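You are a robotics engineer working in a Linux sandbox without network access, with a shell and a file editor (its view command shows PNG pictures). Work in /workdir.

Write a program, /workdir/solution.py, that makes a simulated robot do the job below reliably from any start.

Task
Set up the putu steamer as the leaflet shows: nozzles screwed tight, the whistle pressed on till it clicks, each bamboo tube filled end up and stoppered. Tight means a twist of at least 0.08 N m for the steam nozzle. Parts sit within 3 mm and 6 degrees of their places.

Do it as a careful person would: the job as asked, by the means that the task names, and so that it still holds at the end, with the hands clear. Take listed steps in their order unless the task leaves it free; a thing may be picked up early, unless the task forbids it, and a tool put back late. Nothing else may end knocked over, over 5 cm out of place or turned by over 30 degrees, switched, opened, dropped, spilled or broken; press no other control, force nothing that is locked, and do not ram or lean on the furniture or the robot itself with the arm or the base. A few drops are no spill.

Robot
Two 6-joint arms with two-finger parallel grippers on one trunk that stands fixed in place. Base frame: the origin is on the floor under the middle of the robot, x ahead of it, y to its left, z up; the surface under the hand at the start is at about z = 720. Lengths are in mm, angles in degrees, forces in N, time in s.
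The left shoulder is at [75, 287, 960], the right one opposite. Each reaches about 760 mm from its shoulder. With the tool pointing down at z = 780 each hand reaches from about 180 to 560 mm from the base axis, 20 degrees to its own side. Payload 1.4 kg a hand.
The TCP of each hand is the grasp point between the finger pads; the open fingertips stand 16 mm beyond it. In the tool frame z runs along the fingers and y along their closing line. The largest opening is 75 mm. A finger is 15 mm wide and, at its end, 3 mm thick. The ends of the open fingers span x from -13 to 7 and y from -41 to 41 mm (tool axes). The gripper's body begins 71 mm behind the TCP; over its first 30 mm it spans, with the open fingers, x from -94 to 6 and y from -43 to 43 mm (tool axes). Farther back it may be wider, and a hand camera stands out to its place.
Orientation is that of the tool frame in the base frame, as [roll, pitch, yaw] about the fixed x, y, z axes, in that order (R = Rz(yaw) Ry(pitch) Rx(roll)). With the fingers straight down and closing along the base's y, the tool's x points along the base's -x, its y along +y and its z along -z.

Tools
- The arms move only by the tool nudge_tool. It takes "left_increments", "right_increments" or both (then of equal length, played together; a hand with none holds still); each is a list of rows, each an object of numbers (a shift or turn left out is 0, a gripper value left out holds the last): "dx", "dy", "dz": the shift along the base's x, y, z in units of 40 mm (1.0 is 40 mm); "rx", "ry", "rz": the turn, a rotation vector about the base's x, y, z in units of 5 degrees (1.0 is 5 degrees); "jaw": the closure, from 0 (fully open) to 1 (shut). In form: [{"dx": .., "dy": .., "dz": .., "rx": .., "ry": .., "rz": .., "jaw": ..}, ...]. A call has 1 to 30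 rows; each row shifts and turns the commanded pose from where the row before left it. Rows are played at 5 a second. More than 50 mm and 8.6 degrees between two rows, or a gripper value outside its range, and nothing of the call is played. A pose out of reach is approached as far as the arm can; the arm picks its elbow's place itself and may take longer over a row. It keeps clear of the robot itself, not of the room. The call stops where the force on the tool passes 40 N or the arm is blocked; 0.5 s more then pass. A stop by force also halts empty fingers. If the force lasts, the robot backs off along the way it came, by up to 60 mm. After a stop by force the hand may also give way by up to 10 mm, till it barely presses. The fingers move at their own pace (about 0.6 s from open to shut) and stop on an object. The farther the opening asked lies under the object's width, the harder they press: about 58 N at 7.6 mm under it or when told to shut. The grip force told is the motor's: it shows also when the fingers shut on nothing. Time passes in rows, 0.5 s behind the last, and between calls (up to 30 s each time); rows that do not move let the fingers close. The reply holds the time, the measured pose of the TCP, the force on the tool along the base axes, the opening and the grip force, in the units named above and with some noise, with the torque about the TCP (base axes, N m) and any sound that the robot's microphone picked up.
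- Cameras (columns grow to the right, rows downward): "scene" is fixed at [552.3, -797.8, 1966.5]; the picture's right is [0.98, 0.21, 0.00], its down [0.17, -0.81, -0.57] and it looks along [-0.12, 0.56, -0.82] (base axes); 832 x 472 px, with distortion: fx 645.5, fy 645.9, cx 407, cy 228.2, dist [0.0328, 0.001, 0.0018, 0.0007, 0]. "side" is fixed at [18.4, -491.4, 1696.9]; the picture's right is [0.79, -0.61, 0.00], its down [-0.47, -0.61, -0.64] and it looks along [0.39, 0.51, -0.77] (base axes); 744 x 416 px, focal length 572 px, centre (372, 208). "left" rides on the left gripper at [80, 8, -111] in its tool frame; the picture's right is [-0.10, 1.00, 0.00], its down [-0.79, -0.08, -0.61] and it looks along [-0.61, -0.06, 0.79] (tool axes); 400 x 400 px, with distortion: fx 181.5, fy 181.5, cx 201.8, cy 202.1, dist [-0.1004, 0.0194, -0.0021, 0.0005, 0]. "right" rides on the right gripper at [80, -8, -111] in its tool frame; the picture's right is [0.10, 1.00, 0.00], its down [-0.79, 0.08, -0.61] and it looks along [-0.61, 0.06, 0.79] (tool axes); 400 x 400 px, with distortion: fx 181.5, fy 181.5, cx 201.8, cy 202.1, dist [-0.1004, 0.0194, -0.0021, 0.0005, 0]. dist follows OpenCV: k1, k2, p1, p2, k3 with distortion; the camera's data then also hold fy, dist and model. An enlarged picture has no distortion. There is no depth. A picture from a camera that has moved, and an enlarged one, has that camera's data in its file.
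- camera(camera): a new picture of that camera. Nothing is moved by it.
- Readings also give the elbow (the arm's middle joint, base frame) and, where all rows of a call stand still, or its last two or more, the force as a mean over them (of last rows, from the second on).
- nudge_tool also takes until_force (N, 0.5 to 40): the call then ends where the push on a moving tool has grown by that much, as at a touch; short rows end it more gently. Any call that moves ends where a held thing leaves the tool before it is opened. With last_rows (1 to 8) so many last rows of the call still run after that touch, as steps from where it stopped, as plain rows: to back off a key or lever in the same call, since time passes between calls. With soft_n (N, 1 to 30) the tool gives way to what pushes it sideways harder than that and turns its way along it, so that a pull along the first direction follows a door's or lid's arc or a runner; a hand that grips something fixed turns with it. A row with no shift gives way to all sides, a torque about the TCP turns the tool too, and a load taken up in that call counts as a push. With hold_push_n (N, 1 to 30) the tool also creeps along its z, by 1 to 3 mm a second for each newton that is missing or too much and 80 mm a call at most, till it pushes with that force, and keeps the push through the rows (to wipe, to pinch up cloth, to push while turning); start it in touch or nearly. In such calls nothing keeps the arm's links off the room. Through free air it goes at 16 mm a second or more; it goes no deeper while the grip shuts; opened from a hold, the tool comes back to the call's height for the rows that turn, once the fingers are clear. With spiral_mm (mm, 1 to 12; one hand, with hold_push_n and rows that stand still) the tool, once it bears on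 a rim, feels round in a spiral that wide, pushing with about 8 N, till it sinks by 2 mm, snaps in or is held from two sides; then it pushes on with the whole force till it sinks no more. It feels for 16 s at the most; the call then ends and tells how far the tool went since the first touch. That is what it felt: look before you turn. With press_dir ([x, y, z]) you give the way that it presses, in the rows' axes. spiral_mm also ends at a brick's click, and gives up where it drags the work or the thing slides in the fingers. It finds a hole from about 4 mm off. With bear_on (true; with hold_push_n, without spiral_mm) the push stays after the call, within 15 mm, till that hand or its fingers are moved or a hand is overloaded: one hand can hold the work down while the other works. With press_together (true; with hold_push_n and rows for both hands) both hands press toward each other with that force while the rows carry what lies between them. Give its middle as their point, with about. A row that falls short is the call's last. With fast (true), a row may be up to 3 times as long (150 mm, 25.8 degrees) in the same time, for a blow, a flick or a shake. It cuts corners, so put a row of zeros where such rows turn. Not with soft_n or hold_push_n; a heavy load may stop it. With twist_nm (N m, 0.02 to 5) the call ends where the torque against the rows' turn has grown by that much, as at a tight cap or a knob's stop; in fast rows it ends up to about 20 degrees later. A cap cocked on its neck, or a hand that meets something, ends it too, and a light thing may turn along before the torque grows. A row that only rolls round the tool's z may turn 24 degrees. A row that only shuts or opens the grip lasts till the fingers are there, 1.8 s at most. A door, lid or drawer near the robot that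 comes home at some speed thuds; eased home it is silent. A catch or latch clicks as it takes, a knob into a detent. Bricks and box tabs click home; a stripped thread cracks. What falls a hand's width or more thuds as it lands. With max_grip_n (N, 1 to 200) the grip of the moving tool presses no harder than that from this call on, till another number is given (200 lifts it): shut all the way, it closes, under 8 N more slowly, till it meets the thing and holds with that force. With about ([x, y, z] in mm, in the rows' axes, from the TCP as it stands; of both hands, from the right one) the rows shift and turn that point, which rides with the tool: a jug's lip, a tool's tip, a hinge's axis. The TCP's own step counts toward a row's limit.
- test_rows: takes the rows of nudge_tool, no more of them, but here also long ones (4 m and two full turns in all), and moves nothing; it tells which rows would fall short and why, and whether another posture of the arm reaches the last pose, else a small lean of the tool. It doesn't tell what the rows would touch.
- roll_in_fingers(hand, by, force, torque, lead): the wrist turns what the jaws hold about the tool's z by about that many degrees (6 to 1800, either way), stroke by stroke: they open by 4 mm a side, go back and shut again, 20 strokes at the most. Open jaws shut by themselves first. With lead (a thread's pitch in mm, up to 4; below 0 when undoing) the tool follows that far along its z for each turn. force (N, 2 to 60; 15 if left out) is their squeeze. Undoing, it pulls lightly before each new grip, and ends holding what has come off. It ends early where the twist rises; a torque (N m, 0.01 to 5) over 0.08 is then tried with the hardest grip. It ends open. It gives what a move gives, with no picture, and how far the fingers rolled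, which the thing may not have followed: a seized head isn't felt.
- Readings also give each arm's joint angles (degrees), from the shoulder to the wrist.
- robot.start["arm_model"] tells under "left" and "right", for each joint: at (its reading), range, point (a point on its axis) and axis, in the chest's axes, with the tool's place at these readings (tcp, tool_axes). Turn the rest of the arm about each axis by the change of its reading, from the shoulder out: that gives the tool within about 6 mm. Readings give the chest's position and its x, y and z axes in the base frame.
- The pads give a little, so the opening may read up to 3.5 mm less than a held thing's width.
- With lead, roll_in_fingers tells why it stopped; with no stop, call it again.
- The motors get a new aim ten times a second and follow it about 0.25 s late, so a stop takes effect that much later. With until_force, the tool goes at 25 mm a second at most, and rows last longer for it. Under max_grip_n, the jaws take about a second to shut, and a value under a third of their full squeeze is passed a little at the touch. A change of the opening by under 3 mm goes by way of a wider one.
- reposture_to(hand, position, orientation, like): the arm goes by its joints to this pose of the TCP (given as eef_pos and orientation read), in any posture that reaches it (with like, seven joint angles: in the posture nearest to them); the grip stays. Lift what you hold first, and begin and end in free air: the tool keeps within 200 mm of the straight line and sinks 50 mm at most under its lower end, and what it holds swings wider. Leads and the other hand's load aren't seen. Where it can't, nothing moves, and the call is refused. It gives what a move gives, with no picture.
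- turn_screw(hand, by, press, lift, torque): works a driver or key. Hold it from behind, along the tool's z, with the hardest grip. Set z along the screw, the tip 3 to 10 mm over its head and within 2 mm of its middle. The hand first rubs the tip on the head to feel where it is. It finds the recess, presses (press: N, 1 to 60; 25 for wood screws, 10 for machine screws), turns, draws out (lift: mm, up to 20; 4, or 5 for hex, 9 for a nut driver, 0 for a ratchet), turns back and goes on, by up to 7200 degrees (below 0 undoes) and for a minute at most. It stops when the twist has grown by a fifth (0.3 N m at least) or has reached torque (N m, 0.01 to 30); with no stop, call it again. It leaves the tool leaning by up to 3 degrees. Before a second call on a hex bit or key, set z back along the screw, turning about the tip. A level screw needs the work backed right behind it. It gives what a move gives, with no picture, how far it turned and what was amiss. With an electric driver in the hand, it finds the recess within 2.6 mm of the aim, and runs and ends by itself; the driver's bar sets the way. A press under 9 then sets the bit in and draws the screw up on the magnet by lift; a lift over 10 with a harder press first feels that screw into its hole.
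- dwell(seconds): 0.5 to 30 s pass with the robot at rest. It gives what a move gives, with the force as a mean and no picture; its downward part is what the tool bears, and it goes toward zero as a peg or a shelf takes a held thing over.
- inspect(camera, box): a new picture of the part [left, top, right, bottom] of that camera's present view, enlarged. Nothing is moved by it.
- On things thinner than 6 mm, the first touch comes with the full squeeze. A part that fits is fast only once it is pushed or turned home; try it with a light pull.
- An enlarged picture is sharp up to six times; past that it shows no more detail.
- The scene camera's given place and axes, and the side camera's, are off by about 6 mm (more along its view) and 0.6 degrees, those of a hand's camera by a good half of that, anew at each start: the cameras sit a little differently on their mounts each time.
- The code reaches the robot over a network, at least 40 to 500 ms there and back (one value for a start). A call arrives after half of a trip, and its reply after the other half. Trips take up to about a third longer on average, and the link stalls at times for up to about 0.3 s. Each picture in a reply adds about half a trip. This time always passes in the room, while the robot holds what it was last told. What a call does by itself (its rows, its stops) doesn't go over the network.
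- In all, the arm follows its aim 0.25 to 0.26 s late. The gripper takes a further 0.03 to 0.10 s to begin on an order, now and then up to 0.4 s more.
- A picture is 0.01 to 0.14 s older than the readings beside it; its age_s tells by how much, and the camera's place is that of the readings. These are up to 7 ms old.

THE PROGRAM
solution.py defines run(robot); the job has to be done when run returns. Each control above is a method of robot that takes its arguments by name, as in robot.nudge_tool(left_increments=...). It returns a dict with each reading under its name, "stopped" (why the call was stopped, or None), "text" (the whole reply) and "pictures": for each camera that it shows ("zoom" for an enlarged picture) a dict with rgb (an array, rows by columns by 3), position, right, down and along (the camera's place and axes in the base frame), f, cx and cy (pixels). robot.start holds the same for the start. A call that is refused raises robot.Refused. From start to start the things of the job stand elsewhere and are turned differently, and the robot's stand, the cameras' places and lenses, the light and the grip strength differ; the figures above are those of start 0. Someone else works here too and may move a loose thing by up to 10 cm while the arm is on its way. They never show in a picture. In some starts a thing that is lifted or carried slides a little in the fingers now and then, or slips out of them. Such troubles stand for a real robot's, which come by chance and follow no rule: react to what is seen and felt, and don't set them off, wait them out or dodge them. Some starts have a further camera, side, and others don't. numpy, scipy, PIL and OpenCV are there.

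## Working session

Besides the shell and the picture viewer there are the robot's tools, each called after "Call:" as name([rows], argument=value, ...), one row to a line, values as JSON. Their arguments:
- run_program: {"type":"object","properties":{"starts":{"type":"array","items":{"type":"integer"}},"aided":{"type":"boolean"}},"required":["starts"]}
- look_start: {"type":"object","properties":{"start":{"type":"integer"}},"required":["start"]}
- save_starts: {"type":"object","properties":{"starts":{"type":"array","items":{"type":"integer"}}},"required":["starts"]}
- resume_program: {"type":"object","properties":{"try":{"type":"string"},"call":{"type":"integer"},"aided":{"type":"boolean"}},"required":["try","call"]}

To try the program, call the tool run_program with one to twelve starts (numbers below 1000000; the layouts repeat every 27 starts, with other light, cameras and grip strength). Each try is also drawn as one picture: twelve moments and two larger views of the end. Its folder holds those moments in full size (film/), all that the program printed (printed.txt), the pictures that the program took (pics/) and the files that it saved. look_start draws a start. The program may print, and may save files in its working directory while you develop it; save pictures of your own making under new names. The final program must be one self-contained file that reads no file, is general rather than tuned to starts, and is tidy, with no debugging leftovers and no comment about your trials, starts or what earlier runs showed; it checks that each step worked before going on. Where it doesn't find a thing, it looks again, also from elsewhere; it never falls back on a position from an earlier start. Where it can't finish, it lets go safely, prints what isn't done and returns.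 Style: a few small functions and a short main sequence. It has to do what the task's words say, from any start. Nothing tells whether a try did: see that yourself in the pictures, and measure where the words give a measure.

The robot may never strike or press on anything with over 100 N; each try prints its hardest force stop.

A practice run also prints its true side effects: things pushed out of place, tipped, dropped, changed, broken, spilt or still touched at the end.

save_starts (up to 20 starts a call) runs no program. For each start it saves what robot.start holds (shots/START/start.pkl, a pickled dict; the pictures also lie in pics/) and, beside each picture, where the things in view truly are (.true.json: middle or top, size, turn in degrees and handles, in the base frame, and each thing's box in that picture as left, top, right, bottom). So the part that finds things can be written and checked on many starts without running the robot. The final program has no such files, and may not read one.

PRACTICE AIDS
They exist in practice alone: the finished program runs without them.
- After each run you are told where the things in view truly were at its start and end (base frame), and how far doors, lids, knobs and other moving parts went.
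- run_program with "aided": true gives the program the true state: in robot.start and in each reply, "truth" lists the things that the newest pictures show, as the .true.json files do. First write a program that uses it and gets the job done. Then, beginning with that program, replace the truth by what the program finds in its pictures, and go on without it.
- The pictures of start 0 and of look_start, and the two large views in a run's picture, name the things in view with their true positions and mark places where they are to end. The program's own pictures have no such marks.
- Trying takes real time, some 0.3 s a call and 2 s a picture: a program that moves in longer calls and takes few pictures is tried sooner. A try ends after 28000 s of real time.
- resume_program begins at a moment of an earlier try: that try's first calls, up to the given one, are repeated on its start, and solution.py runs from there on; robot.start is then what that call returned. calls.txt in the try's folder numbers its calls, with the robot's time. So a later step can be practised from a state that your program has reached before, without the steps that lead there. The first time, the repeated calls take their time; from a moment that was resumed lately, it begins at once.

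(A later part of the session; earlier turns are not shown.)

View /workdir/v/a.png

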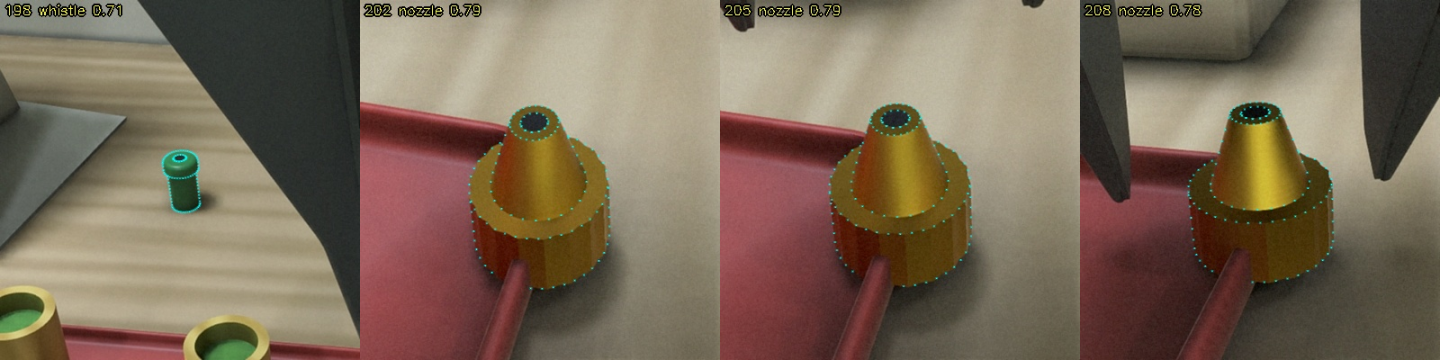

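Call:
run_program(starts=[108,109,110,112,113,114,115,116,118,119,120,121])

```text
start 108: the program ran to its end; ended at 1733 s after 984 calls; force stops 0; side effects: none; picture: runs/030_start108/film.png
truly, at the start (base frame, mm): putu boiler middle [517.0, 102.0, 760.0], turned -87.0 degrees; boiler lid middle [505.0, 453.0, 750.0], turned -91.0 degrees; bamboo tube middle [360.0, -133.0, 752.0], turned 104.0 degrees; wooden stopper middle [447.0, -106.0, 740.0], turned -90.0 degrees; bamboo tube middle [527.0, -184.0, 756.0], turned -90.0 degrees; wooden stopper middle [461.0, -176.0, 740.0], turned 160.0 degrees; bamboo tube middle [527.0, -262.0, 756.0], turned -90.0 degrees; wooden stopper middle [499.0, -315.0, 740.0], turned 89.0 degrees; steam nozzle middle [413.0, 128.0, 733.0], turned 148.0 degrees; steam nozzle middle [355.0, 94.0, 733.0], turned 73.0 degrees; steam nozzle middle [308.0, 294.0, 733.0], turned -99.0 degrees; steam whistle middle [553.0, -311.0, 742.0], turned -53.0 degrees; red bamboo tray middle [493.0, -216.0, 726.0], turned -90.0 degrees; red putu tray middle [505.0, 408.0, 726.0], turned -91.0 degrees
truly, at the end (base frame, mm): putu boiler middle [517.0, 103.0, 760.0], turned -87.0 degrees; boiler lid middle [517.0, 102.0, 818.0], turned -87.0 degrees; bamboo tube middle [487.0, 172.0, 835.0], turned 100.0 degrees; wooden stopper middle [486.0, 172.0, 875.0], turned -45.0 degrees; bamboo tube middle [490.0, 101.0, 835.0], turned -57.0 degrees; wooden stopper middle [490.0, 101.0, 875.0], turned -158.0 degrees; bamboo tube middle [493.0, 32.0, 835.0], turned -45.0 degrees; wooden stopper middle [493.0, 31.0, 875.0], turned 132.0 degrees; steam nozzle middle [489.0, 101.0, 816.0], turned 122.0 degrees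; steam nozzle middle [492.0, 31.0, 816.0], turned 80.0 degrees; steam nozzle middle [485.0, 171.0, 816.0], turned 175.0 degrees; steam whistle middle [556.0, 18.0, 821.0], turned -73.0 degrees; red putu tray middle [505.0, 408.0, 726.0], turned -91.0 degrees; red bamboo tray middle [493.0, -216.0, 726.0], turned -90.0 degrees
The steamer is set up.

start 109: the program ran to its end; ended at 2928 s after 1409 calls; force stops 0; side effects: none; picture: runs/030_start109/film.png
truly, at the start (base frame, mm): putu boiler middle [521.0, -2.0, 760.0], turned -88.0 degrees; boiler lid middle [508.0, 357.0, 750.0], turned -88.0 degrees; bamboo tube middle [520.0, -212.0, 756.0], turned -88.0 degrees; wooden stopper middle [440.0, -214.0, 740.0], turned -88.0 degrees; bamboo tube middle [523.0, -289.0, 756.0], turned -88.0 degrees; wooden stopper middle [443.0, -292.0, 740.0], turned -88.0 degrees; bamboo tube middle [525.0, -367.0, 756.0], turned -88.0 degrees; wooden stopper middle [552.0, -447.0, 740.0], turned 2.0 degrees; steam nozzle middle [552.0, 175.0, 737.0], turned 5.0 degrees; steam nozzle middle [318.0, 206.0, 733.0], turned -49.0 degrees; steam nozzle middle [410.0, -25.0, 733.0], turned 105.0 degrees; steam whistle middle [457.0, -443.0, 742.0], turned -71.0 degrees; red bamboo tray middle [490.0, -323.0, 726.0], turned -88.0 degrees; red putu tray middle [510.0, 312.0, 726.0], turned -88.0 degrees
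truly, at the end (base frame, mm): putu boiler middle [560.0, -23.0, 760.0], turned -89.0 degrees; boiler lid middle [539.0, -19.0, 826.0], turned -83.0 degrees; bamboo tube middle [520.0, -212.0, 756.0], turned -88.0 degrees; wooden stopper middle [440.0, -214.0, 740.0], turned -88.0 degrees; bamboo tube middle [523.0, -289.0, 756.0], turned -88.0 degrees; wooden stopper middle [443.0, -292.0, 740.0], turned -88.0 degrees; bamboo tube middle [525.0, -367.0, 756.0], turned -88.0 degrees; wooden stopper middle [552.0, -447.0, 740.0], turned 2.0 degrees; steam nozzle middle [552.0, 175.0, 737.0], turned 5.0 degrees; steam nozzle middle [313.0, 205.0, 733.0], turned -51.0 degrees; steam nozzle middle [410.0, -25.0, 733.0], turned 105.0 degrees; steam whistle middle [457.0, -443.0, 742.0], turned -71.0 degrees; red bamboo tray middle [490.0, -323.0, 726.0], turned -88.0 degrees; red putu tray middle [510.0, 312.0, 726.0], turned -88.0 degrees
Trying again: the lid is not where it was.
Trying again: the lid does not slide on.
Trying again: the lid does not slide on.
Trying again: the lid is not where it was.
Trying again: the lid is not where it was.
Trying again: the lid is not where it was.
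The lid seems out of reach.
Stopping: a lid could not be put on.
Not put on: lid, nozzle, nozzle, nozzle, whistle, tube, tube, tube, stopper, stopper, stopper

start 110: the program ran to its end; ended at 1617 s after 945 calls; force stops 0; side effects: none; picture: runs/030_start110/film.png
truly, at the start (base frame, mm): putu boiler middle [521.0, -8.0, 760.0], turned -89.0 degrees; boiler lid middle [399.0, 381.0, 750.0], turned -75.0 degrees; bamboo tube middle [360.0, -166.0, 752.0], turned 65.0 degrees; wooden stopper middle [447.0, -206.0, 740.0], turned -90.0 degrees; bamboo tube middle [527.0, -284.0, 756.0], turned -90.0 degrees; wooden stopper middle [454.0, -268.0, 740.0], turned 56.0 degrees; bamboo tube middle [430.0, -440.0, 756.0], turned -64.0 degrees; wooden stopper middle [499.0, -544.0, 736.0], turned 177.0 degrees; steam nozzle middle [394.0, 96.0, 733.0], turned 64.0 degrees; steam nozzle middle [392.0, -15.0, 733.0], turned -136.0 degrees; steam nozzle middle [332.0, -54.0, 733.0], turned 102.0 degrees; steam whistle middle [364.0, -316.0, 738.0], turned -90.0 degrees; red putu tray middle [411.0, 338.0, 726.0], turned -75.0 degrees; red bamboo tray middle [493.0, -316.0, 726.0], turned -90.0 degrees
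truly, at the end (base frame, mm): putu boiler middle [521.0, -8.0, 760.0], turned -90.0 degrees; boiler lid middle [522.0, -9.0, 818.0], turned -90.0 degrees; bamboo tube middle [495.0, 62.0, 835.0], turned 87.0 degrees; wooden stopper middle [495.0, 61.0, 875.0], turned -62.0 degrees; bamboo tube middle [495.0, -8.0, 835.0], turned -57.0 degrees; wooden stopper middle [495.0, -9.0, 875.0], turned 88.0 degrees; bamboo tube middle [494.0, -79.0, 835.0], turned -13.0 degrees; wooden stopper middle [494.0, -79.0, 875.0], turned -123.0 degrees; steam nozzle middle [493.0, 61.0, 816.0], turned 75.0 degrees; steam nozzle middle [494.0, -9.0, 816.0], turned -145.0 degrees; steam nozzle middle [494.0, -79.0, 816.0], turned 72.0 degrees; steam whistle middle [558.0, -95.0, 821.0], turned -61.0 degrees; red putu tray middle [411.0, 338.0, 726.0], turned -75.0 degrees; red bamboo tray middle [493.0, -316.0, 726.0], turned -90.0 degrees
The steamer is set up.

start 112: the program ran to its end; ended at 1960 s after 1015 calls; force stops 0; side effects: none; picture: runs/030_start112/film.png
truly, at the start (base frame, mm): putu boiler middle [523.0, -59.0, 760.0], turned -97.0 degrees; boiler lid middle [499.0, 216.0, 750.0], turned -99.0 degrees; bamboo tube middle [316.0, -209.0, 752.0], turned -57.0 degrees; wooden stopper middle [430.0, -254.0, 740.0], turned -7.0 degrees; bamboo tube middle [527.0, -334.0, 756.0], turned -90.0 degrees; wooden stopper middle [614.0, -341.0, 736.0], turned -162.0 degrees; bamboo tube middle [527.0, -412.0, 756.0], turned -90.0 degrees; wooden stopper middle [700.0, -387.0, 736.0], turned -164.0 degrees; steam nozzle middle [306.0, 125.0, 733.0], turned -24.0 degrees; steam nozzle middle [337.0, 200.0, 733.0], turned 49.0 degrees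; steam nozzle middle [408.0, 9.0, 733.0], turned -96.0 degrees; steam whistle middle [565.0, -524.0, 742.0], turned -42.0 degrees; red bamboo tray middle [493.0, -366.0, 726.0], turned -90.0 degrees; red putu tray middle [493.0, 254.0, 726.0], turned -90.0 degrees
truly, at the end (base frame, mm): putu boiler middle [524.0, -59.0, 760.0], turned -96.0 degrees; boiler lid middle [525.0, -58.0, 818.0], turned -96.0 degrees; bamboo tube middle [506.0, 16.0, 835.0], turned -102.0 degrees; wooden stopper middle [505.0, 15.0, 875.0], turned 27.0 degrees; bamboo tube middle [497.0, -55.0, 835.0], turned -56.0 degrees; wooden stopper middle [497.0, -55.0, 875.0], turned -131.0 degrees; bamboo tube middle [491.0, -125.0, 835.0], turned -56.0 degrees; wooden stopper middle [492.0, -124.0, 875.0], turned -130.0 degrees; steam nozzle middle [490.0, -124.0, 816.0], turned -118.0 degrees; steam nozzle middle [505.0, 15.0, 816.0], turned 73.0 degrees; steam nozzle middle [497.0, -55.0, 816.0], turned -111.0 degrees; steam whistle middle [551.0, -147.0, 821.0], turned 3.0 degrees; red bamboo tray middle [493.0, -366.0, 726.0], turned -90.0 degrees; red putu tray middle [493.0, 254.0, 726.0], turned -90.0 degrees
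The steamer is set up.

start 113: the program ran to its end; ended at 2035 s after 1115 calls; force stops 0; side effects: none; picture: runs/030_start113/film.png
truly, at the start (base frame, mm): putu boiler middle [614.0, -3.0, 760.0], turned -95.0 degrees; boiler lid middle [608.0, 357.0, 750.0], turned -88.0 degrees; bamboo tube middle [484.0, -136.0, 752.0], turned 159.0 degrees; wooden stopper middle [557.0, -183.0, 740.0], turned 53.0 degrees; bamboo tube middle [627.0, -284.0, 756.0], turned -90.0 degrees; wooden stopper middle [566.0, -265.0, 740.0], turned 26.0 degrees; bamboo tube middle [479.0, -536.0, 752.0], turned 124.0 degrees; wooden stopper middle [635.0, -439.0, 740.0], turned 127.0 degrees; steam nozzle middle [429.0, 226.0, 733.0], turned -139.0 degrees; steam nozzle middle [464.0, 101.0, 733.0], turned -1.0 degrees; steam nozzle middle [484.0, 231.0, 733.0], turned 32.0 degrees; steam whistle middle [558.0, -412.0, 742.0], turned 53.0 degrees; red bamboo tray middle [593.0, -316.0, 726.0], turned -90.0 degrees
truly, at the end (base frame, mm): putu boiler middle [614.0, -3.0, 760.0], turned -94.0 degrees; boiler lid middle [615.0, -3.0, 818.0], turned -94.0 degrees; bamboo tube middle [594.0, 70.0, 835.0], turned 172.0 degrees; wooden stopper middle [594.0, 70.0, 875.0], turned 77.0 degrees; bamboo tube middle [588.0, 0.0, 835.0], turned -56.0 degrees; wooden stopper middle [589.0, 1.0, 875.0], turned 51.0 degrees; bamboo tube middle [583.0, -70.0, 835.0], turned 177.0 degrees; wooden stopper middle [583.0, -70.0, 875.0], turned 175.0 degrees; steam nozzle middle [587.0, -1.0, 816.0], turned 159.0 degrees; steam nozzle middle [582.0, -71.0, 816.0], turned -46.0 degrees; steam nozzle middle [592.0, 69.0, 816.0], turned 21.0 degrees; steam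 whistle middle [644.0, -92.0, 821.0], turned 82.0 degrees; red bamboo tray middle [593.0, -316.0, 726.0], turned -90.0 degrees; red putu tray middle [609.0, 312.0, 726.0], turned -88.0 degrees
The steamer is set up.

start 114: the program ran to its end; ended at 1783 s after 1113 calls; force stops 0; side effects: none; picture: runs/030_start114/film.png
truly, at the start (base frame, mm): putu boiler middle [530.0, 97.0, 760.0], turned -88.0 degrees; boiler lid middle [444.0, 461.0, 750.0], turned -81.0 degrees; bamboo tube middle [538.0, -141.0, 756.0], turned 21.0 degrees; wooden stopper middle [454.0, -107.0, 740.0], turned 59.0 degrees; bamboo tube middle [521.0, -222.0, 756.0], turned -91.0 degrees; wooden stopper middle [441.0, -222.0, 740.0], turned -91.0 degrees; bamboo tube middle [521.0, -300.0, 756.0], turned -91.0 degrees; wooden stopper middle [626.0, -272.0, 736.0], turned -111.0 degrees; steam nozzle middle [413.0, 107.0, 733.0], turned 142.0 degrees; steam nozzle middle [676.0, 331.0, 733.0], turned 69.0 degrees; steam nozzle middle [399.0, 222.0, 733.0], turned 63.0 degrees; steam whistle middle [521.0, -365.0, 742.0], turned -124.0 degrees; red bamboo tray middle [487.0, -254.0, 726.0], turned -91.0 degrees; red putu tray middle [451.0, 417.0, 726.0], turned -81.0 degrees
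truly, at the end (base frame, mm): putu boiler middle [530.0, 98.0, 760.0], turned -88.0 degrees; boiler lid middle [529.0, 98.0, 818.0], turned -87.0 degrees; bamboo tube middle [500.0, 166.0, 835.0], turned 43.0 degrees; wooden stopper middle [499.0, 165.0, 875.0], turned 92.0 degrees; bamboo tube middle [503.0, 97.0, 835.0], turned -48.0 degrees; wooden stopper middle [504.0, 97.0, 875.0], turned -46.0 degrees; bamboo tube middle [505.0, 28.0, 835.0], turned -45.0 degrees; wooden stopper middle [505.0, 28.0, 875.0], turned -69.0 degrees; steam nozzle middle [501.0, 97.0, 816.0], turned 144.0 degrees; steam nozzle middle [498.0, 166.0, 816.0], turned 51.0 degrees; steam nozzle middle [505.0, 27.0, 816.0], turned 108.0 degrees; steam whistle middle [569.0, 13.0, 821.0], turned -173.0 degrees; red putu tray middle [451.0, 417.0, 726.0], turned -81.0 degrees; red bamboo tray middle [487.0, -254.0, 726.0], turned -91.0 degrees
Trying again: the whistle is not where it was.
The steamer is set up.

start 115: the program ran to its end; ended at 1956 s after 1069 calls; force stops 0; side effects: none; picture: runs/030_start115/film.png
truly, at the start (base frame, mm): putu boiler middle [563.0, -10.0, 760.0], turned -85.0 degrees; boiler lid middle [513.0, 351.0, 750.0], turned -87.0 degrees; bamboo tube middle [373.0, -160.0, 752.0], turned -25.0 degrees; wooden stopper middle [497.0, -206.0, 740.0], turned -90.0 degrees; bamboo tube middle [577.0, -284.0, 756.0], turned -90.0 degrees; wooden stopper middle [497.0, -284.0, 740.0], turned -90.0 degrees; bamboo tube middle [582.0, -348.0, 756.0], turned 159.0 degrees; wooden stopper middle [497.0, -362.0, 740.0], turned -90.0 degrees; steam nozzle middle [397.0, -98.0, 733.0], turned -84.0 degrees; steam nozzle middle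 [562.0, 158.0, 737.0], turned 158.0 degrees; steam nozzle middle [436.0, 40.0, 733.0], turned -52.0 degrees; steam whistle middle [490.0, -424.0, 742.0], turned 14.0 degrees; red putu tray middle [515.0, 306.0, 726.0], turned -87.0 degrees
truly, at the end (base frame, mm): putu boiler middle [562.0, -9.0, 760.0], turned -85.0 degrees; boiler lid middle [562.0, -9.0, 818.0], turned -86.0 degrees; bamboo tube middle [530.0, 59.0, 835.0], turned 9.0 degrees; wooden stopper middle [531.0, 60.0, 875.0], turned -67.0 degrees; bamboo tube middle [535.0, -11.0, 835.0], turned -54.0 degrees; wooden stopper middle [536.0, -11.0, 875.0], turned -56.0 degrees; bamboo tube middle [540.0, -81.0, 835.0], turned -166.0 degrees; wooden stopper middle [540.0, -81.0, 875.0], turned -56.0 degrees; steam nozzle middle [539.0, -81.0, 816.0], turned -29.0 degrees; steam nozzle middle [528.0, 59.0, 816.0], turned -146.0 degrees; steam nozzle middle [534.0, -11.0, 816.0], turned -49.0 degrees; steam whistle middle [604.0, -92.0, 821.0], turned 45.0 degrees; red putu tray middle [515.0, 306.0, 726.0], turned -87.0 degrees; red bamboo tray middle [543.0, -316.0, 726.0], turned -90.0 degrees
Trying again: the lid does not sit in its place.
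The steamer is set up.

start 116: the program ran to its end; ended at 1447 s after 1021 calls; force stops 0; side effects: none; picture: runs/030_start116/film.png
truly, at the start (base frame, mm): putu boiler middle [527.0, -7.0, 760.0], turned -83.0 degrees; boiler lid middle [493.0, 349.0, 750.0], turned -90.0 degrees; bamboo tube middle [550.0, -189.0, 756.0], turned 26.0 degrees; wooden stopper middle [447.0, -186.0, 740.0], turned -23.0 degrees; bamboo tube middle [522.0, -294.0, 756.0], turned 32.0 degrees; wooden stopper middle [455.0, -272.0, 740.0], turned 24.0 degrees; bamboo tube middle [451.0, -429.0, 756.0], turned -54.0 degrees; wooden stopper middle [447.0, -362.0, 740.0], turned -90.0 degrees; steam nozzle middle [702.0, 324.0, 733.0], turned 164.0 degrees; steam nozzle middle [362.0, 235.0, 733.0], turned -9.0 degrees; steam nozzle middle [411.0, -74.0, 733.0], turned 159.0 degrees; steam whistle middle [362.0, -474.0, 738.0], turned -8.0 degrees; red bamboo tray middle [493.0, -316.0, 726.0], turned -90.0 degrees; red putu tray middle [493.0, 304.0, 726.0], turned -90.0 degrees
truly, at the end (base frame, mm): putu boiler middle [527.0, -8.0, 760.0], turned -83.0 degrees; boiler lid middle [527.0, -8.0, 818.0], turned -83.0 degrees; bamboo tube middle [491.0, 58.0, 835.0], turned 68.0 degrees; wooden stopper middle [491.0, 58.0, 875.0], turned 6.0 degrees; bamboo tube middle [500.0, -12.0, 835.0], turned 70.0 degrees; wooden stopper middle [499.0, -12.0, 875.0], turned 62.0 degrees; bamboo tube middle [509.0, -82.0, 835.0], turned -3.0 degrees; wooden stopper middle [509.0, -82.0, 875.0], turned -53.0 degrees; steam nozzle middle [499.0, -12.0, 816.0], turned 121.0 degrees; steam nozzle middle [490.0, 57.0, 816.0], turned -135.0 degrees; steam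 nozzle middle [508.0, -81.0, 816.0], turned 161.0 degrees; steam whistle middle [573.0, -89.0, 821.0], turned 36.0 degrees; red bamboo tray middle [493.0, -316.0, 726.0], turned -90.0 degrees; red putu tray middle [493.0, 304.0, 726.0], turned -90.0 degrees
Trying again: the nozzle is not where it was.
The steamer is set up.

start 118: the program ran to its end; ended at 1486 s after 1031 calls; force stops 0; side effects: none; picture: runs/030_start118/film.png
truly, at the start (base frame, mm): putu boiler middle [527.0, 143.0, 760.0], turned -89.0 degrees; boiler lid middle [493.0, 499.0, 750.0], turned -90.0 degrees; bamboo tube middle [530.0, -83.0, 756.0], turned -94.0 degrees; wooden stopper middle [438.0, -86.0, 740.0], turned 173.0 degrees; bamboo tube middle [525.0, -161.0, 756.0], turned -94.0 degrees; wooden stopper middle [445.0, -155.0, 740.0], turned -94.0 degrees; bamboo tube middle [521.0, -259.0, 756.0], turned -168.0 degrees; wooden stopper middle [415.0, -270.0, 740.0], turned 135.0 degrees; steam nozzle middle [691.0, 415.0, 733.0], turned 150.0 degrees; steam nozzle middle [302.0, 287.0, 733.0], turned 163.0 degrees; steam nozzle middle [389.0, 113.0, 733.0], turned -128.0 degrees; steam whistle middle [271.0, -186.0, 738.0], turned 102.0 degrees; red bamboo tray middle [488.0, -191.0, 726.0], turned -94.0 degrees; red putu tray middle [493.0, 454.0, 726.0], turned -90.0 degrees
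truly, at the end (base frame, mm): putu boiler middle [527.0, 143.0, 760.0], turned -89.0 degrees; boiler lid middle [528.0, 143.0, 818.0], turned -89.0 degrees; bamboo tube middle [500.0, 212.0, 835.0], turned -63.0 degrees; wooden stopper middle [499.0, 212.0, 875.0], turned -145.0 degrees; bamboo tube middle [500.0, 144.0, 835.0], turned -48.0 degrees; wooden stopper middle [499.0, 143.0, 875.0], turned -64.0 degrees; bamboo tube middle [502.0, 73.0, 835.0], turned -137.0 degrees; wooden stopper middle [502.0, 73.0, 875.0], turned 176.0 degrees; steam nozzle middle [501.0, 73.0, 816.0], turned 158.0 degrees; steam nozzle middle [500.0, 143.0, 816.0], turned 76.0 degrees; steam nozzle middle [498.0, 213.0, 816.0], turned -107.0 degrees; steam whistle middle [565.0, 58.0, 821.0], turned 30.0 degrees; red putu tray middle [493.0, 454.0, 726.0], turned -90.0 degrees; red bamboo tray middle [488.0, -191.0, 726.0], turned -94.0 degrees
Trying again: the nozzle slipped out of the fingers.
The steamer is set up.

start 119: the program ran to its end; ended at 1420 s after 972 calls; force stops 0; side effects: none; picture: runs/030_start119/film.png
truly, at the start (base frame, mm): putu boiler middle [574.0, -2.0, 760.0], turned -96.0 degrees; boiler lid middle [558.0, 349.0, 750.0], turned -90.0 degrees; bamboo tube middle [389.0, -191.0, 752.0], turned 117.0 degrees; wooden stopper middle [494.0, -166.0, 740.0], turned -74.0 degrees; bamboo tube middle [577.0, -284.0, 756.0], turned -90.0 degrees; wooden stopper middle [505.0, -294.0, 740.0], turned 10.0 degrees; bamboo tube middle [556.0, -404.0, 756.0], turned 49.0 degrees; wooden stopper middle [497.0, -362.0, 740.0], turned -90.0 degrees; steam nozzle middle [399.0, -38.0, 733.0], turned -76.0 degrees; steam nozzle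 middle [403.0, 9.0, 733.0], turned -179.0 degrees; steam nozzle middle [369.0, 179.0, 733.0], turned 160.0 degrees; steam whistle middle [316.0, -275.0, 738.0], turned -158.0 degrees; red putu tray middle [558.0, 304.0, 726.0], turned -90.0 degrees; red bamboo tray middle [543.0, -316.0, 726.0], turned -90.0 degrees
truly, at the end (base frame, mm): putu boiler middle [569.0, 1.0, 760.0], turned -97.0 degrees; boiler lid middle [570.0, 2.0, 818.0], turned -97.0 degrees; bamboo tube middle [552.0, 75.0, 835.0], turned 100.0 degrees; wooden stopper middle [551.0, 76.0, 875.0], turned -52.0 degrees; bamboo tube middle [542.0, 7.0, 835.0], turned -61.0 degrees; wooden stopper middle [543.0, 6.0, 875.0], turned 44.0 degrees; bamboo tube middle [534.0, -64.0, 835.0], turned 78.0 degrees; wooden stopper middle [535.0, -65.0, 875.0], turned -55.0 degrees; steam nozzle middle [533.0, -64.0, 816.0], turned -92.0 degrees; steam nozzle middle [542.0, 5.0, 816.0], turned -155.0 degrees; steam nozzle middle [551.0, 75.0, 816.0], turned 157.0 degrees; steam whistle middle [595.0, -88.0, 821.0], turned 152.0 degrees; red bamboo tray middle [543.0, -316.0, 726.0], turned -90.0 degrees; red putu tray middle [558.0, 304.0, 726.0], turned -90.0 degrees
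The steamer is set up.

start 120: the program ran to its end; ended at 1556 s after 1000 calls; force stops 0; side effects: none; picture: runs/030_start120/film.png
truly, at the start (base frame, mm): putu boiler middle [529.0, -59.0, 760.0], turned -94.0 degrees; boiler lid middle [498.0, 294.0, 750.0], turned -93.0 degrees; bamboo tube middle [498.0, -229.0, 756.0], turned 90.0 degrees; wooden stopper middle [425.0, -263.0, 740.0], turned -178.0 degrees; bamboo tube middle [527.0, -334.0, 756.0], turned -90.0 degrees; wooden stopper middle [457.0, -352.0, 740.0], turned 145.0 degrees; bamboo tube middle [517.0, -422.0, 756.0], turned 100.0 degrees; wooden stopper middle [496.0, -494.0, 740.0], turned 40.0 degrees; steam nozzle middle [298.0, 125.0, 733.0], turned 136.0 degrees; steam nozzle middle [383.0, -68.0, 733.0], turned -73.0 degrees; steam nozzle middle [547.0, 128.0, 737.0], turned -93.0 degrees; steam whistle middle [567.0, -464.0, 742.0], turned 147.0 degrees; red putu tray middle [496.0, 249.0, 726.0], turned -93.0 degrees; red bamboo tray middle [493.0, -366.0, 726.0], turned -90.0 degrees
truly, at the end (base frame, mm): putu boiler middle [529.0, -59.0, 760.0], turned -94.0 degrees; boiler lid middle [530.0, -59.0, 818.0], turned -94.0 degrees; bamboo tube middle [508.0, 14.0, 835.0], turned 116.0 degrees; wooden stopper middle [509.0, 14.0, 875.0], turned -151.0 degrees; bamboo tube middle [502.0, -56.0, 835.0], turned -64.0 degrees; wooden stopper middle [501.0, -56.0, 875.0], turned -179.0 degrees; bamboo tube middle [496.0, -126.0, 835.0], turned 147.0 degrees; wooden stopper middle [495.0, -126.0, 875.0], turned 85.0 degrees; steam nozzle middle [497.0, -127.0, 816.0], turned 41.0 degrees; steam nozzle middle [502.0, -57.0, 816.0], turned -88.0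 degrees; steam nozzle middle [507.0, 13.0, 816.0], turned -107.0 degrees; steam whistle middle [559.0, -147.0, 821.0], turned -179.0 degrees; red bamboo tray middle [493.0, -366.0, 726.0], turned -90.0 degrees; red putu tray middle [496.0, 249.0, 726.0], turned -93.0 degrees
Trying again: the lid does not sit in its place.
The steamer is set up.

start 121: the program ran to its end; ended at 1484 s after 950 calls; force stops 0; side effects: none; picture: runs/030_start121/film.png
truly, at the start (base frame, mm): putu boiler middle [581.0, 0.0, 760.0], turned -88.0 degrees; boiler lid middle [543.0, 349.0, 750.0], turned -90.0 degrees; bamboo tube middle [563.0, -190.0, 756.0], turned -90.0 degrees; wooden stopper middle [483.0, -191.0, 740.0], turned -90.0 degrees; bamboo tube middle [563.0, -268.0, 756.0], turned -90.0 degrees; wooden stopper middle [483.0, -269.0, 740.0], turned -90.0 degrees; bamboo tube middle [564.0, -346.0, 756.0], turned -90.0 degrees; wooden stopper middle [584.0, -436.0, 740.0], turned -23.0 degrees; steam nozzle middle [474.0, 96.0, 733.0], turned -61.0 degrees; steam nozzle middle [436.0, 366.0, 733.0], turned -165.0 degrees; steam nozzle middle [395.0, 216.0, 733.0], turned 132.0 degrees; steam whistle middle [535.0, -509.0, 738.0], turned -131.0 degrees; red bamboo tray middle [529.0, -300.0, 726.0], turned -90.0 degrees; red putu tray middle [543.0, 304.0, 726.0], turned -90.0 degrees
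truly, at the end (base frame, mm): putu boiler middle [580.0, 0.0, 760.0], turned -88.0 degrees; boiler lid middle [580.0, 1.0, 818.0], turned -88.0 degrees; bamboo tube middle [552.0, 71.0, 835.0], turned -57.0 degrees; wooden stopper middle [552.0, 72.0, 875.0], turned -58.0 degrees; bamboo tube middle [553.0, 1.0, 835.0], turned -57.0 degrees; wooden stopper middle [554.0, 1.0, 875.0], turned -58.0 degrees; bamboo tube middle [555.0, -70.0, 835.0], turned -55.0 degrees; wooden stopper middle [555.0, -70.0, 875.0], turned 19.0 degrees; steam nozzle middle [554.0, -70.0, 816.0], turned -79.0 degrees; steam nozzle middle [550.0, 70.0, 816.0], turned 164.0 degrees; steam nozzle middle [552.0, 0.0, 816.0], turned 147.0 degrees; steam whistle middle [619.0, -84.0, 821.0], turned -84.0 degrees; red bamboo tray middle [529.0, -300.0, 726.0], turned -90.0 degrees; red putu tray middle [543.0, 304.0, 726.0], turned -90.0 degrees
The steamer is set up.
```

```bash
cd /workdir; ls; ls runs | tail -20; wc -l src/*.py; grep -E "PLAN|PRINT|MISSED|AFTER" runs/030_start109/log.txt | cut -c1-220 | head -60
```

```text
dev
pics
runs
shots
solution.py
src
start0
tools
v
027_start22
027_start23
027_start25
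028_start25
029_start49
029_start52
029_start84
029_start90
030_start108
030_start109
030_start110
030_start112
030_start113
030_start114
030_start115
030_start116
030_start118
030_start119
030_start120
030_start121
  229 src/a_geometry.py
  175 src/b_vision.py
  147 src/c_arm.py
  161 src/d_plan.py
  153 src/e_bench.py
  116 src/f_survey.py
  183 src/g_steps.py
  146 src/h_main.py
 1310 total
204 PLAN lid left lean 42 merit 0.76 [461.6 313.9 744.5] [562.2 -21.4 802.1]
209 PRINT Trying again: the lid is not where it was.
352 PLAN lid left lean 33 merit 0.79 [470.9 325.  734.6] [544.3 -13.  802.4]
391 MISSED lid
400 MISSED lid
413 MISSED lid
427 MISSED lid
439 MISSED lid
449 MISSED lid
457 MISSED lid
469 MISSED lid
483 MISSED lid
484 PRINT Trying again: the lid does not slide on.
599 PLAN lid left lean 36 merit 0.79 [417.7 282.  749.5] [545.  -12.2 802.4]
646 MISSED lid
655 MISSED lid
664 MISSED lid
681 MISSED lid
698 MISSED lid
706 MISSED lid
716 MISSED lid
722 MISSED lid
739 MISSED lid
740 PRINT Trying again: the lid does not slide on.
867 PLAN lid left lean 36 merit 0.78 [378.  251.5 741.7] [542.2  -9.6 802.5]
893 PRINT Trying again: the lid is not where it was.
1003 PLAN lid left lean 36 merit 0.70 [355.3 244.6 744.6] [543.2  -8.9 802. ]
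1046 MISSED lid
1055 MISSED lid
1066 MISSED lid
1080 AFTER lid [-8.4  2.   0.7  0.8  5.2  5.6] False
1085 PRINT Trying again: the lid is not where it was.
1254 PLAN lid right lean 42 merit 0.78 [531.4 -40.3 818.2] [547.7 -27.  810.6]
1258 PRINT Trying again: the lid is not where it was.
1405 PLAN lid right lean 41 merit -0.00 [667.3  80.5 757.5] [554.4 -22.8 801.7]
1407 PLAN lid right lean 41 merit -0.00 [683.6  85.3 763.2] [554.4 -22.8 801.7]
1407 PRINT The lid seems out of reach.
1407 PRINT Stopping: a lid could not be put on.
1409 PRINT Not put on: lid, nozzle, nozzle, nozzle, whistle, tube, tube, tube, stopper, stopper, stopper
```

```bash
cd /workdir; cat src/g_steps.py src/h_main.py
```

```text
# ---------------------------------------------------------------- steps

PITCH = 1.3


def steer(arm, goal, tolerance):
    """Moves until a fresh measurement of the goal agrees with where the tool is."""
    for _ in range(7):
        T, point = goal(), arm.hold[:3, 3] if arm.load else PAD
        miss = offset(arm.T, T, point)
        miss[3:] *= norm(miss[3:]) > 1.5 * tolerance
        if norm(miss * (1, 1, 0.5, 1, 1, 1)) < tolerance:
            return
        arm.settle(nudged(arm.T, miss, point))
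        tolerance *= 1.1


def grasp(bench, leg):
    arm, part, handling = leg.arm, leg.part, HANDLING[leg.part.kind]

    def goal():
        bench.sight(arm, part)
        return backed(part.levelled @ leg.grip, distance)

    part.T = leg.source
    bench.park(bench.other(arm))
    arm.jaws(handling.width + 18)
    bench.travel(arm, backed(part.T @ leg.grip, handling.hover + 15))
    bench.sight(arm, part, STALE)
    for neighbour in bench.loose():
        if 0 < norm(neighbour.middle - part.middle) < 120:
            bench.recheck(arm, neighbour)
    for distance, tolerance in ((handling.hover, 3), (6, 2), (0, 0.8)):
        if comfort(arm, (part.T @ leg.grip)[None], part.kind, bench.obstacles(arm, part)) < -0.3:
            raise Setback(f"there is no room to take the {part.kind} this way")
        steer(arm, goal, tolerance)
    if norm(offset(arm.T, part.T @ leg.grip, PAD)[:3]) > 5:
        raise Setback(f"the fingers do not get round the {part.kind}")
    arm.jaws(0, handling.force)
    if abs(arm.width - handling.width + 1) > 4:
        raise Setback(f"the fingers did not close on the {part.kind}")
    arm.load, arm.hold, arm.heard = part, inv(arm.T) @ part.T, ""


def lift(bench, arm):
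    """Lifts the held part, but puts it back if it is caught on a tray's rim and takes the tray along."""
    part = arm.load
    on_rim = any(tray.shape.distance(apply(inv(tray.T), [part.T[:3, 3]])) < 7 for tray in bench.loose("tray"))
    arm.glide(raised(arm.T, 25), 6)
    if on_rim and part.kind != "lid" and arm.weight > 3:
        arm.touch_down(25)
        let_go(arm)
        raise Impasse(f"a {part.kind} is jammed on the rim of a tray")
    bench.sight(arm, part, LOOSE)


def is_on(part, seat, above):
    """Whether a part is nowhere more than so far above its seat; it gets that low only where it fits."""
    miss = offset(seat, part.T)
    return norm(miss[:2]) < 7 and miss[2] + np.radians(tilt(part.T)) * part.shape.size / 4 < above


def filled_end_up(view, tube):
    """Whether a standing tube shows its filling, or else has its ring toward the bottom."""
    upended = nudged(tube.T, np.r_[ORIGIN, 180, 0, 0], tube.shape.middle)
    right, wrong = (locate(tube.shape, [view], T, LOOSE)[1] for T in (tube.T, upended))
    return view.tinted(tube) or right > wrong


def put_on(bench, arm, host, seat):
    """Slides the held part onto its host, where its pose is to be seat."""
    part, handling = arm.load, HANDLING[arm.load.kind]
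    above = handling.entry + 3.5

    def goal(height=0):
        view = bench.sight(arm, part, LOOSE)
        if part.kind != "lid":
            bench.sight(arm, host, views=[view])
        return raised(Thing(part.kind, host.T @ seat).levelled, height) @ inv(arm.hold)

    bench.travel(arm, raised(host.T @ seat, 45) @ inv(arm.hold))
    if part.kind != "lid":
        bench.sight(arm, host, STALE)
    arm.glide(goal(35), 5, until_force=15)
    aims = [farther * flat(np.cross(arm.T[:3, 1], (0, 0, 1))) + aside * flat(arm.T[:3, 1])
            for farther, aside in handling.aims]
    for i in range(len(aims)):
        steer(arm, lambda: pose(aims[i]) @ goal(above), 0.6)
        arm.touch_down(above - handling.slips_to)
        height = -offset(arm.T, goal(), arm.hold[:3, 3])[2]
        if part.kind == "lid" and tilt(part.T) > 1.4:
            aims.insert(i + 1, aims[i] + 1.8 * flat(part.T[:3, 2]))    # toward the side that has dropped in
        elif height < (handling.slips_to + handling.entry) / 2:
            return
        arm.glide(raised(arm.T, above - height), 3)
    raise Setback(f"the {part.kind} does not slide on")


def set_down(bench, arm, target):
    bench.travel(arm, raised(target, 45) @ inv(arm.hold))
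    arm.settle(raised(target, 12) @ inv(arm.hold))
    arm.touch_down(14)
    let_go(arm)


def let_go(arm):
    part, arm.load = arm.load, None
    arm.jaws(HANDLING[part.kind].width + 18)
    arm.glide(backed(arm.T, HANDLING[part.kind].hover), 6)


def swing(arm, axis, angle, drop=0.0, **options):
    """Takes the tool round an upright axis, counter-clockwise as seen from above."""
    step, point = np.array([0, 0, -drop, 0, 0, angle]), apply(inv(arm.T), axis)
    shares = np.linspace(0, 1, int(abs(angle) / 6) + 2)[1:]
    return arm.follow(arm.joints_for(np.array([nudged(arm.T, step * share, point) for share in shares])), **options)


def free_arc(bench, arm, nozzle, grip):
    """The first and last heading between which the hand can go round a nozzle from where it is."""
    headings = bearing(arm.T[:3, 1]) - 90 + np.arange(-150, 151, 5)
    poses = np.array([pose(nozzle.T[:3, 3], turn("z", heading)) for heading in headings]) @ grip
    free = comfort(arm, poses, "nozzle", bench.obstacles(arm, nozzle)) > 0.3
    free &= abs(arm.joints_for(poses)[:, 5]) < 65
    arcs = label(free | (abs(headings - headings[30]) < 11))[0]
    return headings[free & (arcs == arcs[30])][[-1, 0]]


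def screw_tight(bench, arm, grip):
    """Turns the held nozzle down its stud, stroke by stroke, until it resists from the start of one."""
    nozzle, arm.load = arm.load, None
    first, last = free_arc(bench, arm, nozzle, grip)

    def heading():
        return (bearing(arm.T[:3, 1]) - 90 - last + 90) % 360 - 90 + last

    def goal():
        bench.sight(arm, nozzle)
        return pose(nozzle.levelled[:3, 3], turn("z", first)) @ grip

    resisted = False
    for _ in range(int(2000 / (first - last)) + 3):
        start = heading()
        stopped = swing(arm, nozzle.middle, last - start, (start - last) / 360 * PITCH, twist_nm=0.16)
        if stopped and start - heading() < 25 and resisted:
            arm.load, arm.hold = nozzle, inv(arm.T) @ nozzle.T
            return
        resisted = stopped
        arm.jaws(42)
        swing(arm, nozzle.middle, first - heading())
        steer(arm, goal, 1.5)
        arm.jaws(0, HANDLING["nozzle"].force)
    raise Setback("the nozzle does not come tight")


def press_home(arm):
    """Presses the held whistle down, harder each time, until it is heard to snap on."""
    for force in (10, 20, 30):
        if "snap" in arm.heard or "click" in arm.heard:
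            return
        arm.press(force)


def check_seat(bench, arm, part, host, seat):
    """Makes sure that a part sits in its place, looking from where the hand is and, in doubt, from elsewhere."""
    bench.calibration.loosen(3, 3, 0.1, 1)
    for inward in (25, 50) if part.kind == "lid" else (None, 25, 50):
        try:
            if inward:
                bench.examine(arm, host, inward, 30)
            else:
                bench.sight(arm, host, STALE)
        except Setback:
            continue
        view = bench.sight(arm, part, LOOSE)
        if part.kind == "tube" and not filled_end_up(view, part):
            bench.things.remove(part)
            raise Setback("the tube's filled end is not up")
        if is_on(part, host.T @ seat, 2.8):
            return
    raise Setback(f"the {part.kind} does not sit in its place")


# ---------------------------------------------------------------- the job

def stopovers(bench, part):
    """Poses on free spots between the arms in which a part can be put down."""
    spots = pose(block(range(320, 601, 70), range(-140, 141, 70), [TABLE]))
    room = clearance(spots, np.array([[0, 0, 10, 0]]), [t for t in bench.things if t is not part], floor=0)
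    best = np.argsort(norm(spots[:, :2, 3] - (380, 0), axis=1) / 10 - np.minimum(room, 70))[:3]
    return [spot @ T for T in resting(part.kind, (0, TOPPLED[part.kind][0]), range(0, 360, 45))
            for spot in spots[best]]


def plan(bench, kind, target):
    """The best carry of a loose part to the target, or else to a stopover from which there is one."""
    bench.ground()
    parts, sweep = bench.loose(kind), 11 if kind == "nozzle" else 1
    parts = [part for part in parts if norm(offset(part.T, target)[:2]) < 25] or parts
    if not parts:
        raise Impasse(f"no loose {kind} is to be seen")
    best = max((best_leg(bench.arms, part, target, bench.things, sweep) for part in parts),
               key=lambda leg: leg.merit * (1 + leg.source[1, 3] / 2000))
    merit = best.merit
    for part, stopover in [(part, T) for part in parts if kind != "lid" for T in stopovers(bench, part)]:
        if merit > EASY:
            break
        others = [t for t in bench.things if t is not part]
        first = best_leg(bench.arms, part, stopover, others)
        to_beat = max(1.5 * merit, 0)
        if first.merit > to_beat:
            both = min(first.merit, best_leg(bench.arms, Thing(kind, stopover), target, others, sweep).merit)
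            merit, best = (both, first) if both > to_beat else (merit, best)
    return best


def mount(bench, host, leg):
    """Takes a part, puts it on its host, fastens it, lets go and looks at the result."""
    arm, part, seat = leg.arm, leg.part, inv(host.T) @ leg.target
    grasp(bench, leg)
    if part.kind not in ("nozzle", "whistle") or not is_on(part, host.T @ seat, 7):
        lift(bench, arm)
        put_on(bench, arm, host, seat)
    if part.kind == "nozzle":
        screw_tight(bench, arm, leg.grip)
    elif part.kind == "whistle":
        press_home(arm)
    let_go(arm)
    check_seat(bench, arm, part, host, seat)


def recover(bench, leg):
    """Frees the hand after a setback: a held part is left on its place or put back where it was."""
    arm, part = leg.arm, leg.part
    if arm.load and arm.width < 6:
        arm.load = None
        part.T = min(leg.source, leg.target, key=lambda T: norm(offset(part.T, T)[:2]))
    if not arm.load:
        part.tried += ((leg.source @ leg.grip)[:3, 1],)
    if arm.load and not is_on(part, leg.target, 7):
        set_down(bench, arm, leg.source)
    else:
        arm.load = part
        let_go(arm)
    bench.calibration.loosen()
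    size_up(bench, arm)


def stand_clear(bench):
    """Takes both hands away, lowering first what they may still hold."""
    for arm in bench.arms:
        with suppress(Setback):
            if arm.load and arm.width > 6:
                arm.touch_down(arm.load.T[2, 3] - TABLE)
        with suppress(Setback):
            if arm.load:
                let_go(arm)
            bench.park(arm)


def install(bench, kind, host, place):
    """Gets a part of this kind to a place on its host, unless one is there, trying again after setbacks."""
    for part in bench.steamer:
        if part.kind == kind and norm(offset(part.T, host.T @ pose(place))[:3]) < 20:
            return part
    for _ in range(7):
        stand_clear(bench)
        review(bench, kind)
        target = host.T @ pose(place)
        leg = plan(bench, kind, target)
        try:
            if leg.merit < EASY:
                bench.examine(bench.nearer(leg.part), leg.part, 0, 45)
                leg = plan(bench, kind, target)
            if leg.merit <= 0:
                print(f"The {kind} seems out of reach.")
            elif norm(offset(leg.target, target)[:3]) > 1:
                grasp(bench, leg)
                lift(bench, leg.arm)
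                set_down(bench, leg.arm, leg.target)
            else:
                mount(bench, host, leg)
                bench.attach(leg.part)
                return leg.part
        except Setback as setback:
            print(f"Trying again: {setback}.")
            with suppress(Setback):
                recover(bench, leg)
    raise Impasse(f"a {kind} could not be put on")


def assemble(bench):
    """The leaflet's steps in their order."""
    lid = install(bench, "lid", bench.steamer[0], LID_SEAT)
    for stud in STUDS:
        install(bench, "nozzle", lid, stud)
    install(bench, "whistle", lid, PIPE)
    tubes = [install(bench, "tube", lid, stud) for stud in STUDS]
    for tube in tubes:
        install(bench, "stopper", tube, STOPPER_SEAT)


def look_over(bench):
    """Looks at the whole steamer; a part that has come off counts as loose again."""
    stand_clear(bench)
    arm = bench.nearer(bench.landmark)
    bench.examine(arm, bench.landmark, 10, 30)
    for part in [part for part in bench.steamer if part.kind in ("tube", "stopper")]:
        _, T, quality, _ = bench.measure(arm, part, LOOSE)
        if quality < 0.4 or tilt(T) > 6:
            bench.steamer.remove(part)


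def left_to_do(bench):
    return [kind for kind in HANDLING for _ in range(COUNTS[kind] - sum(t.kind == kind for t in bench.steamer))]


def run(robot):
    bench = Bench(robot)
    try:
        get_bearings(bench)
        for _ in range(3):
            if left_to_do(bench):
                assemble(bench)
                look_over(bench)
    except (Setback, Impasse, robot.Refused) as reason:
        print(f"Stopping: {reason}.")
    stand_clear(bench)
    print("Not put on: " + ", ".join(left_to_do(bench)) if left_to_do(bench) else "The steamer is set up.")
```

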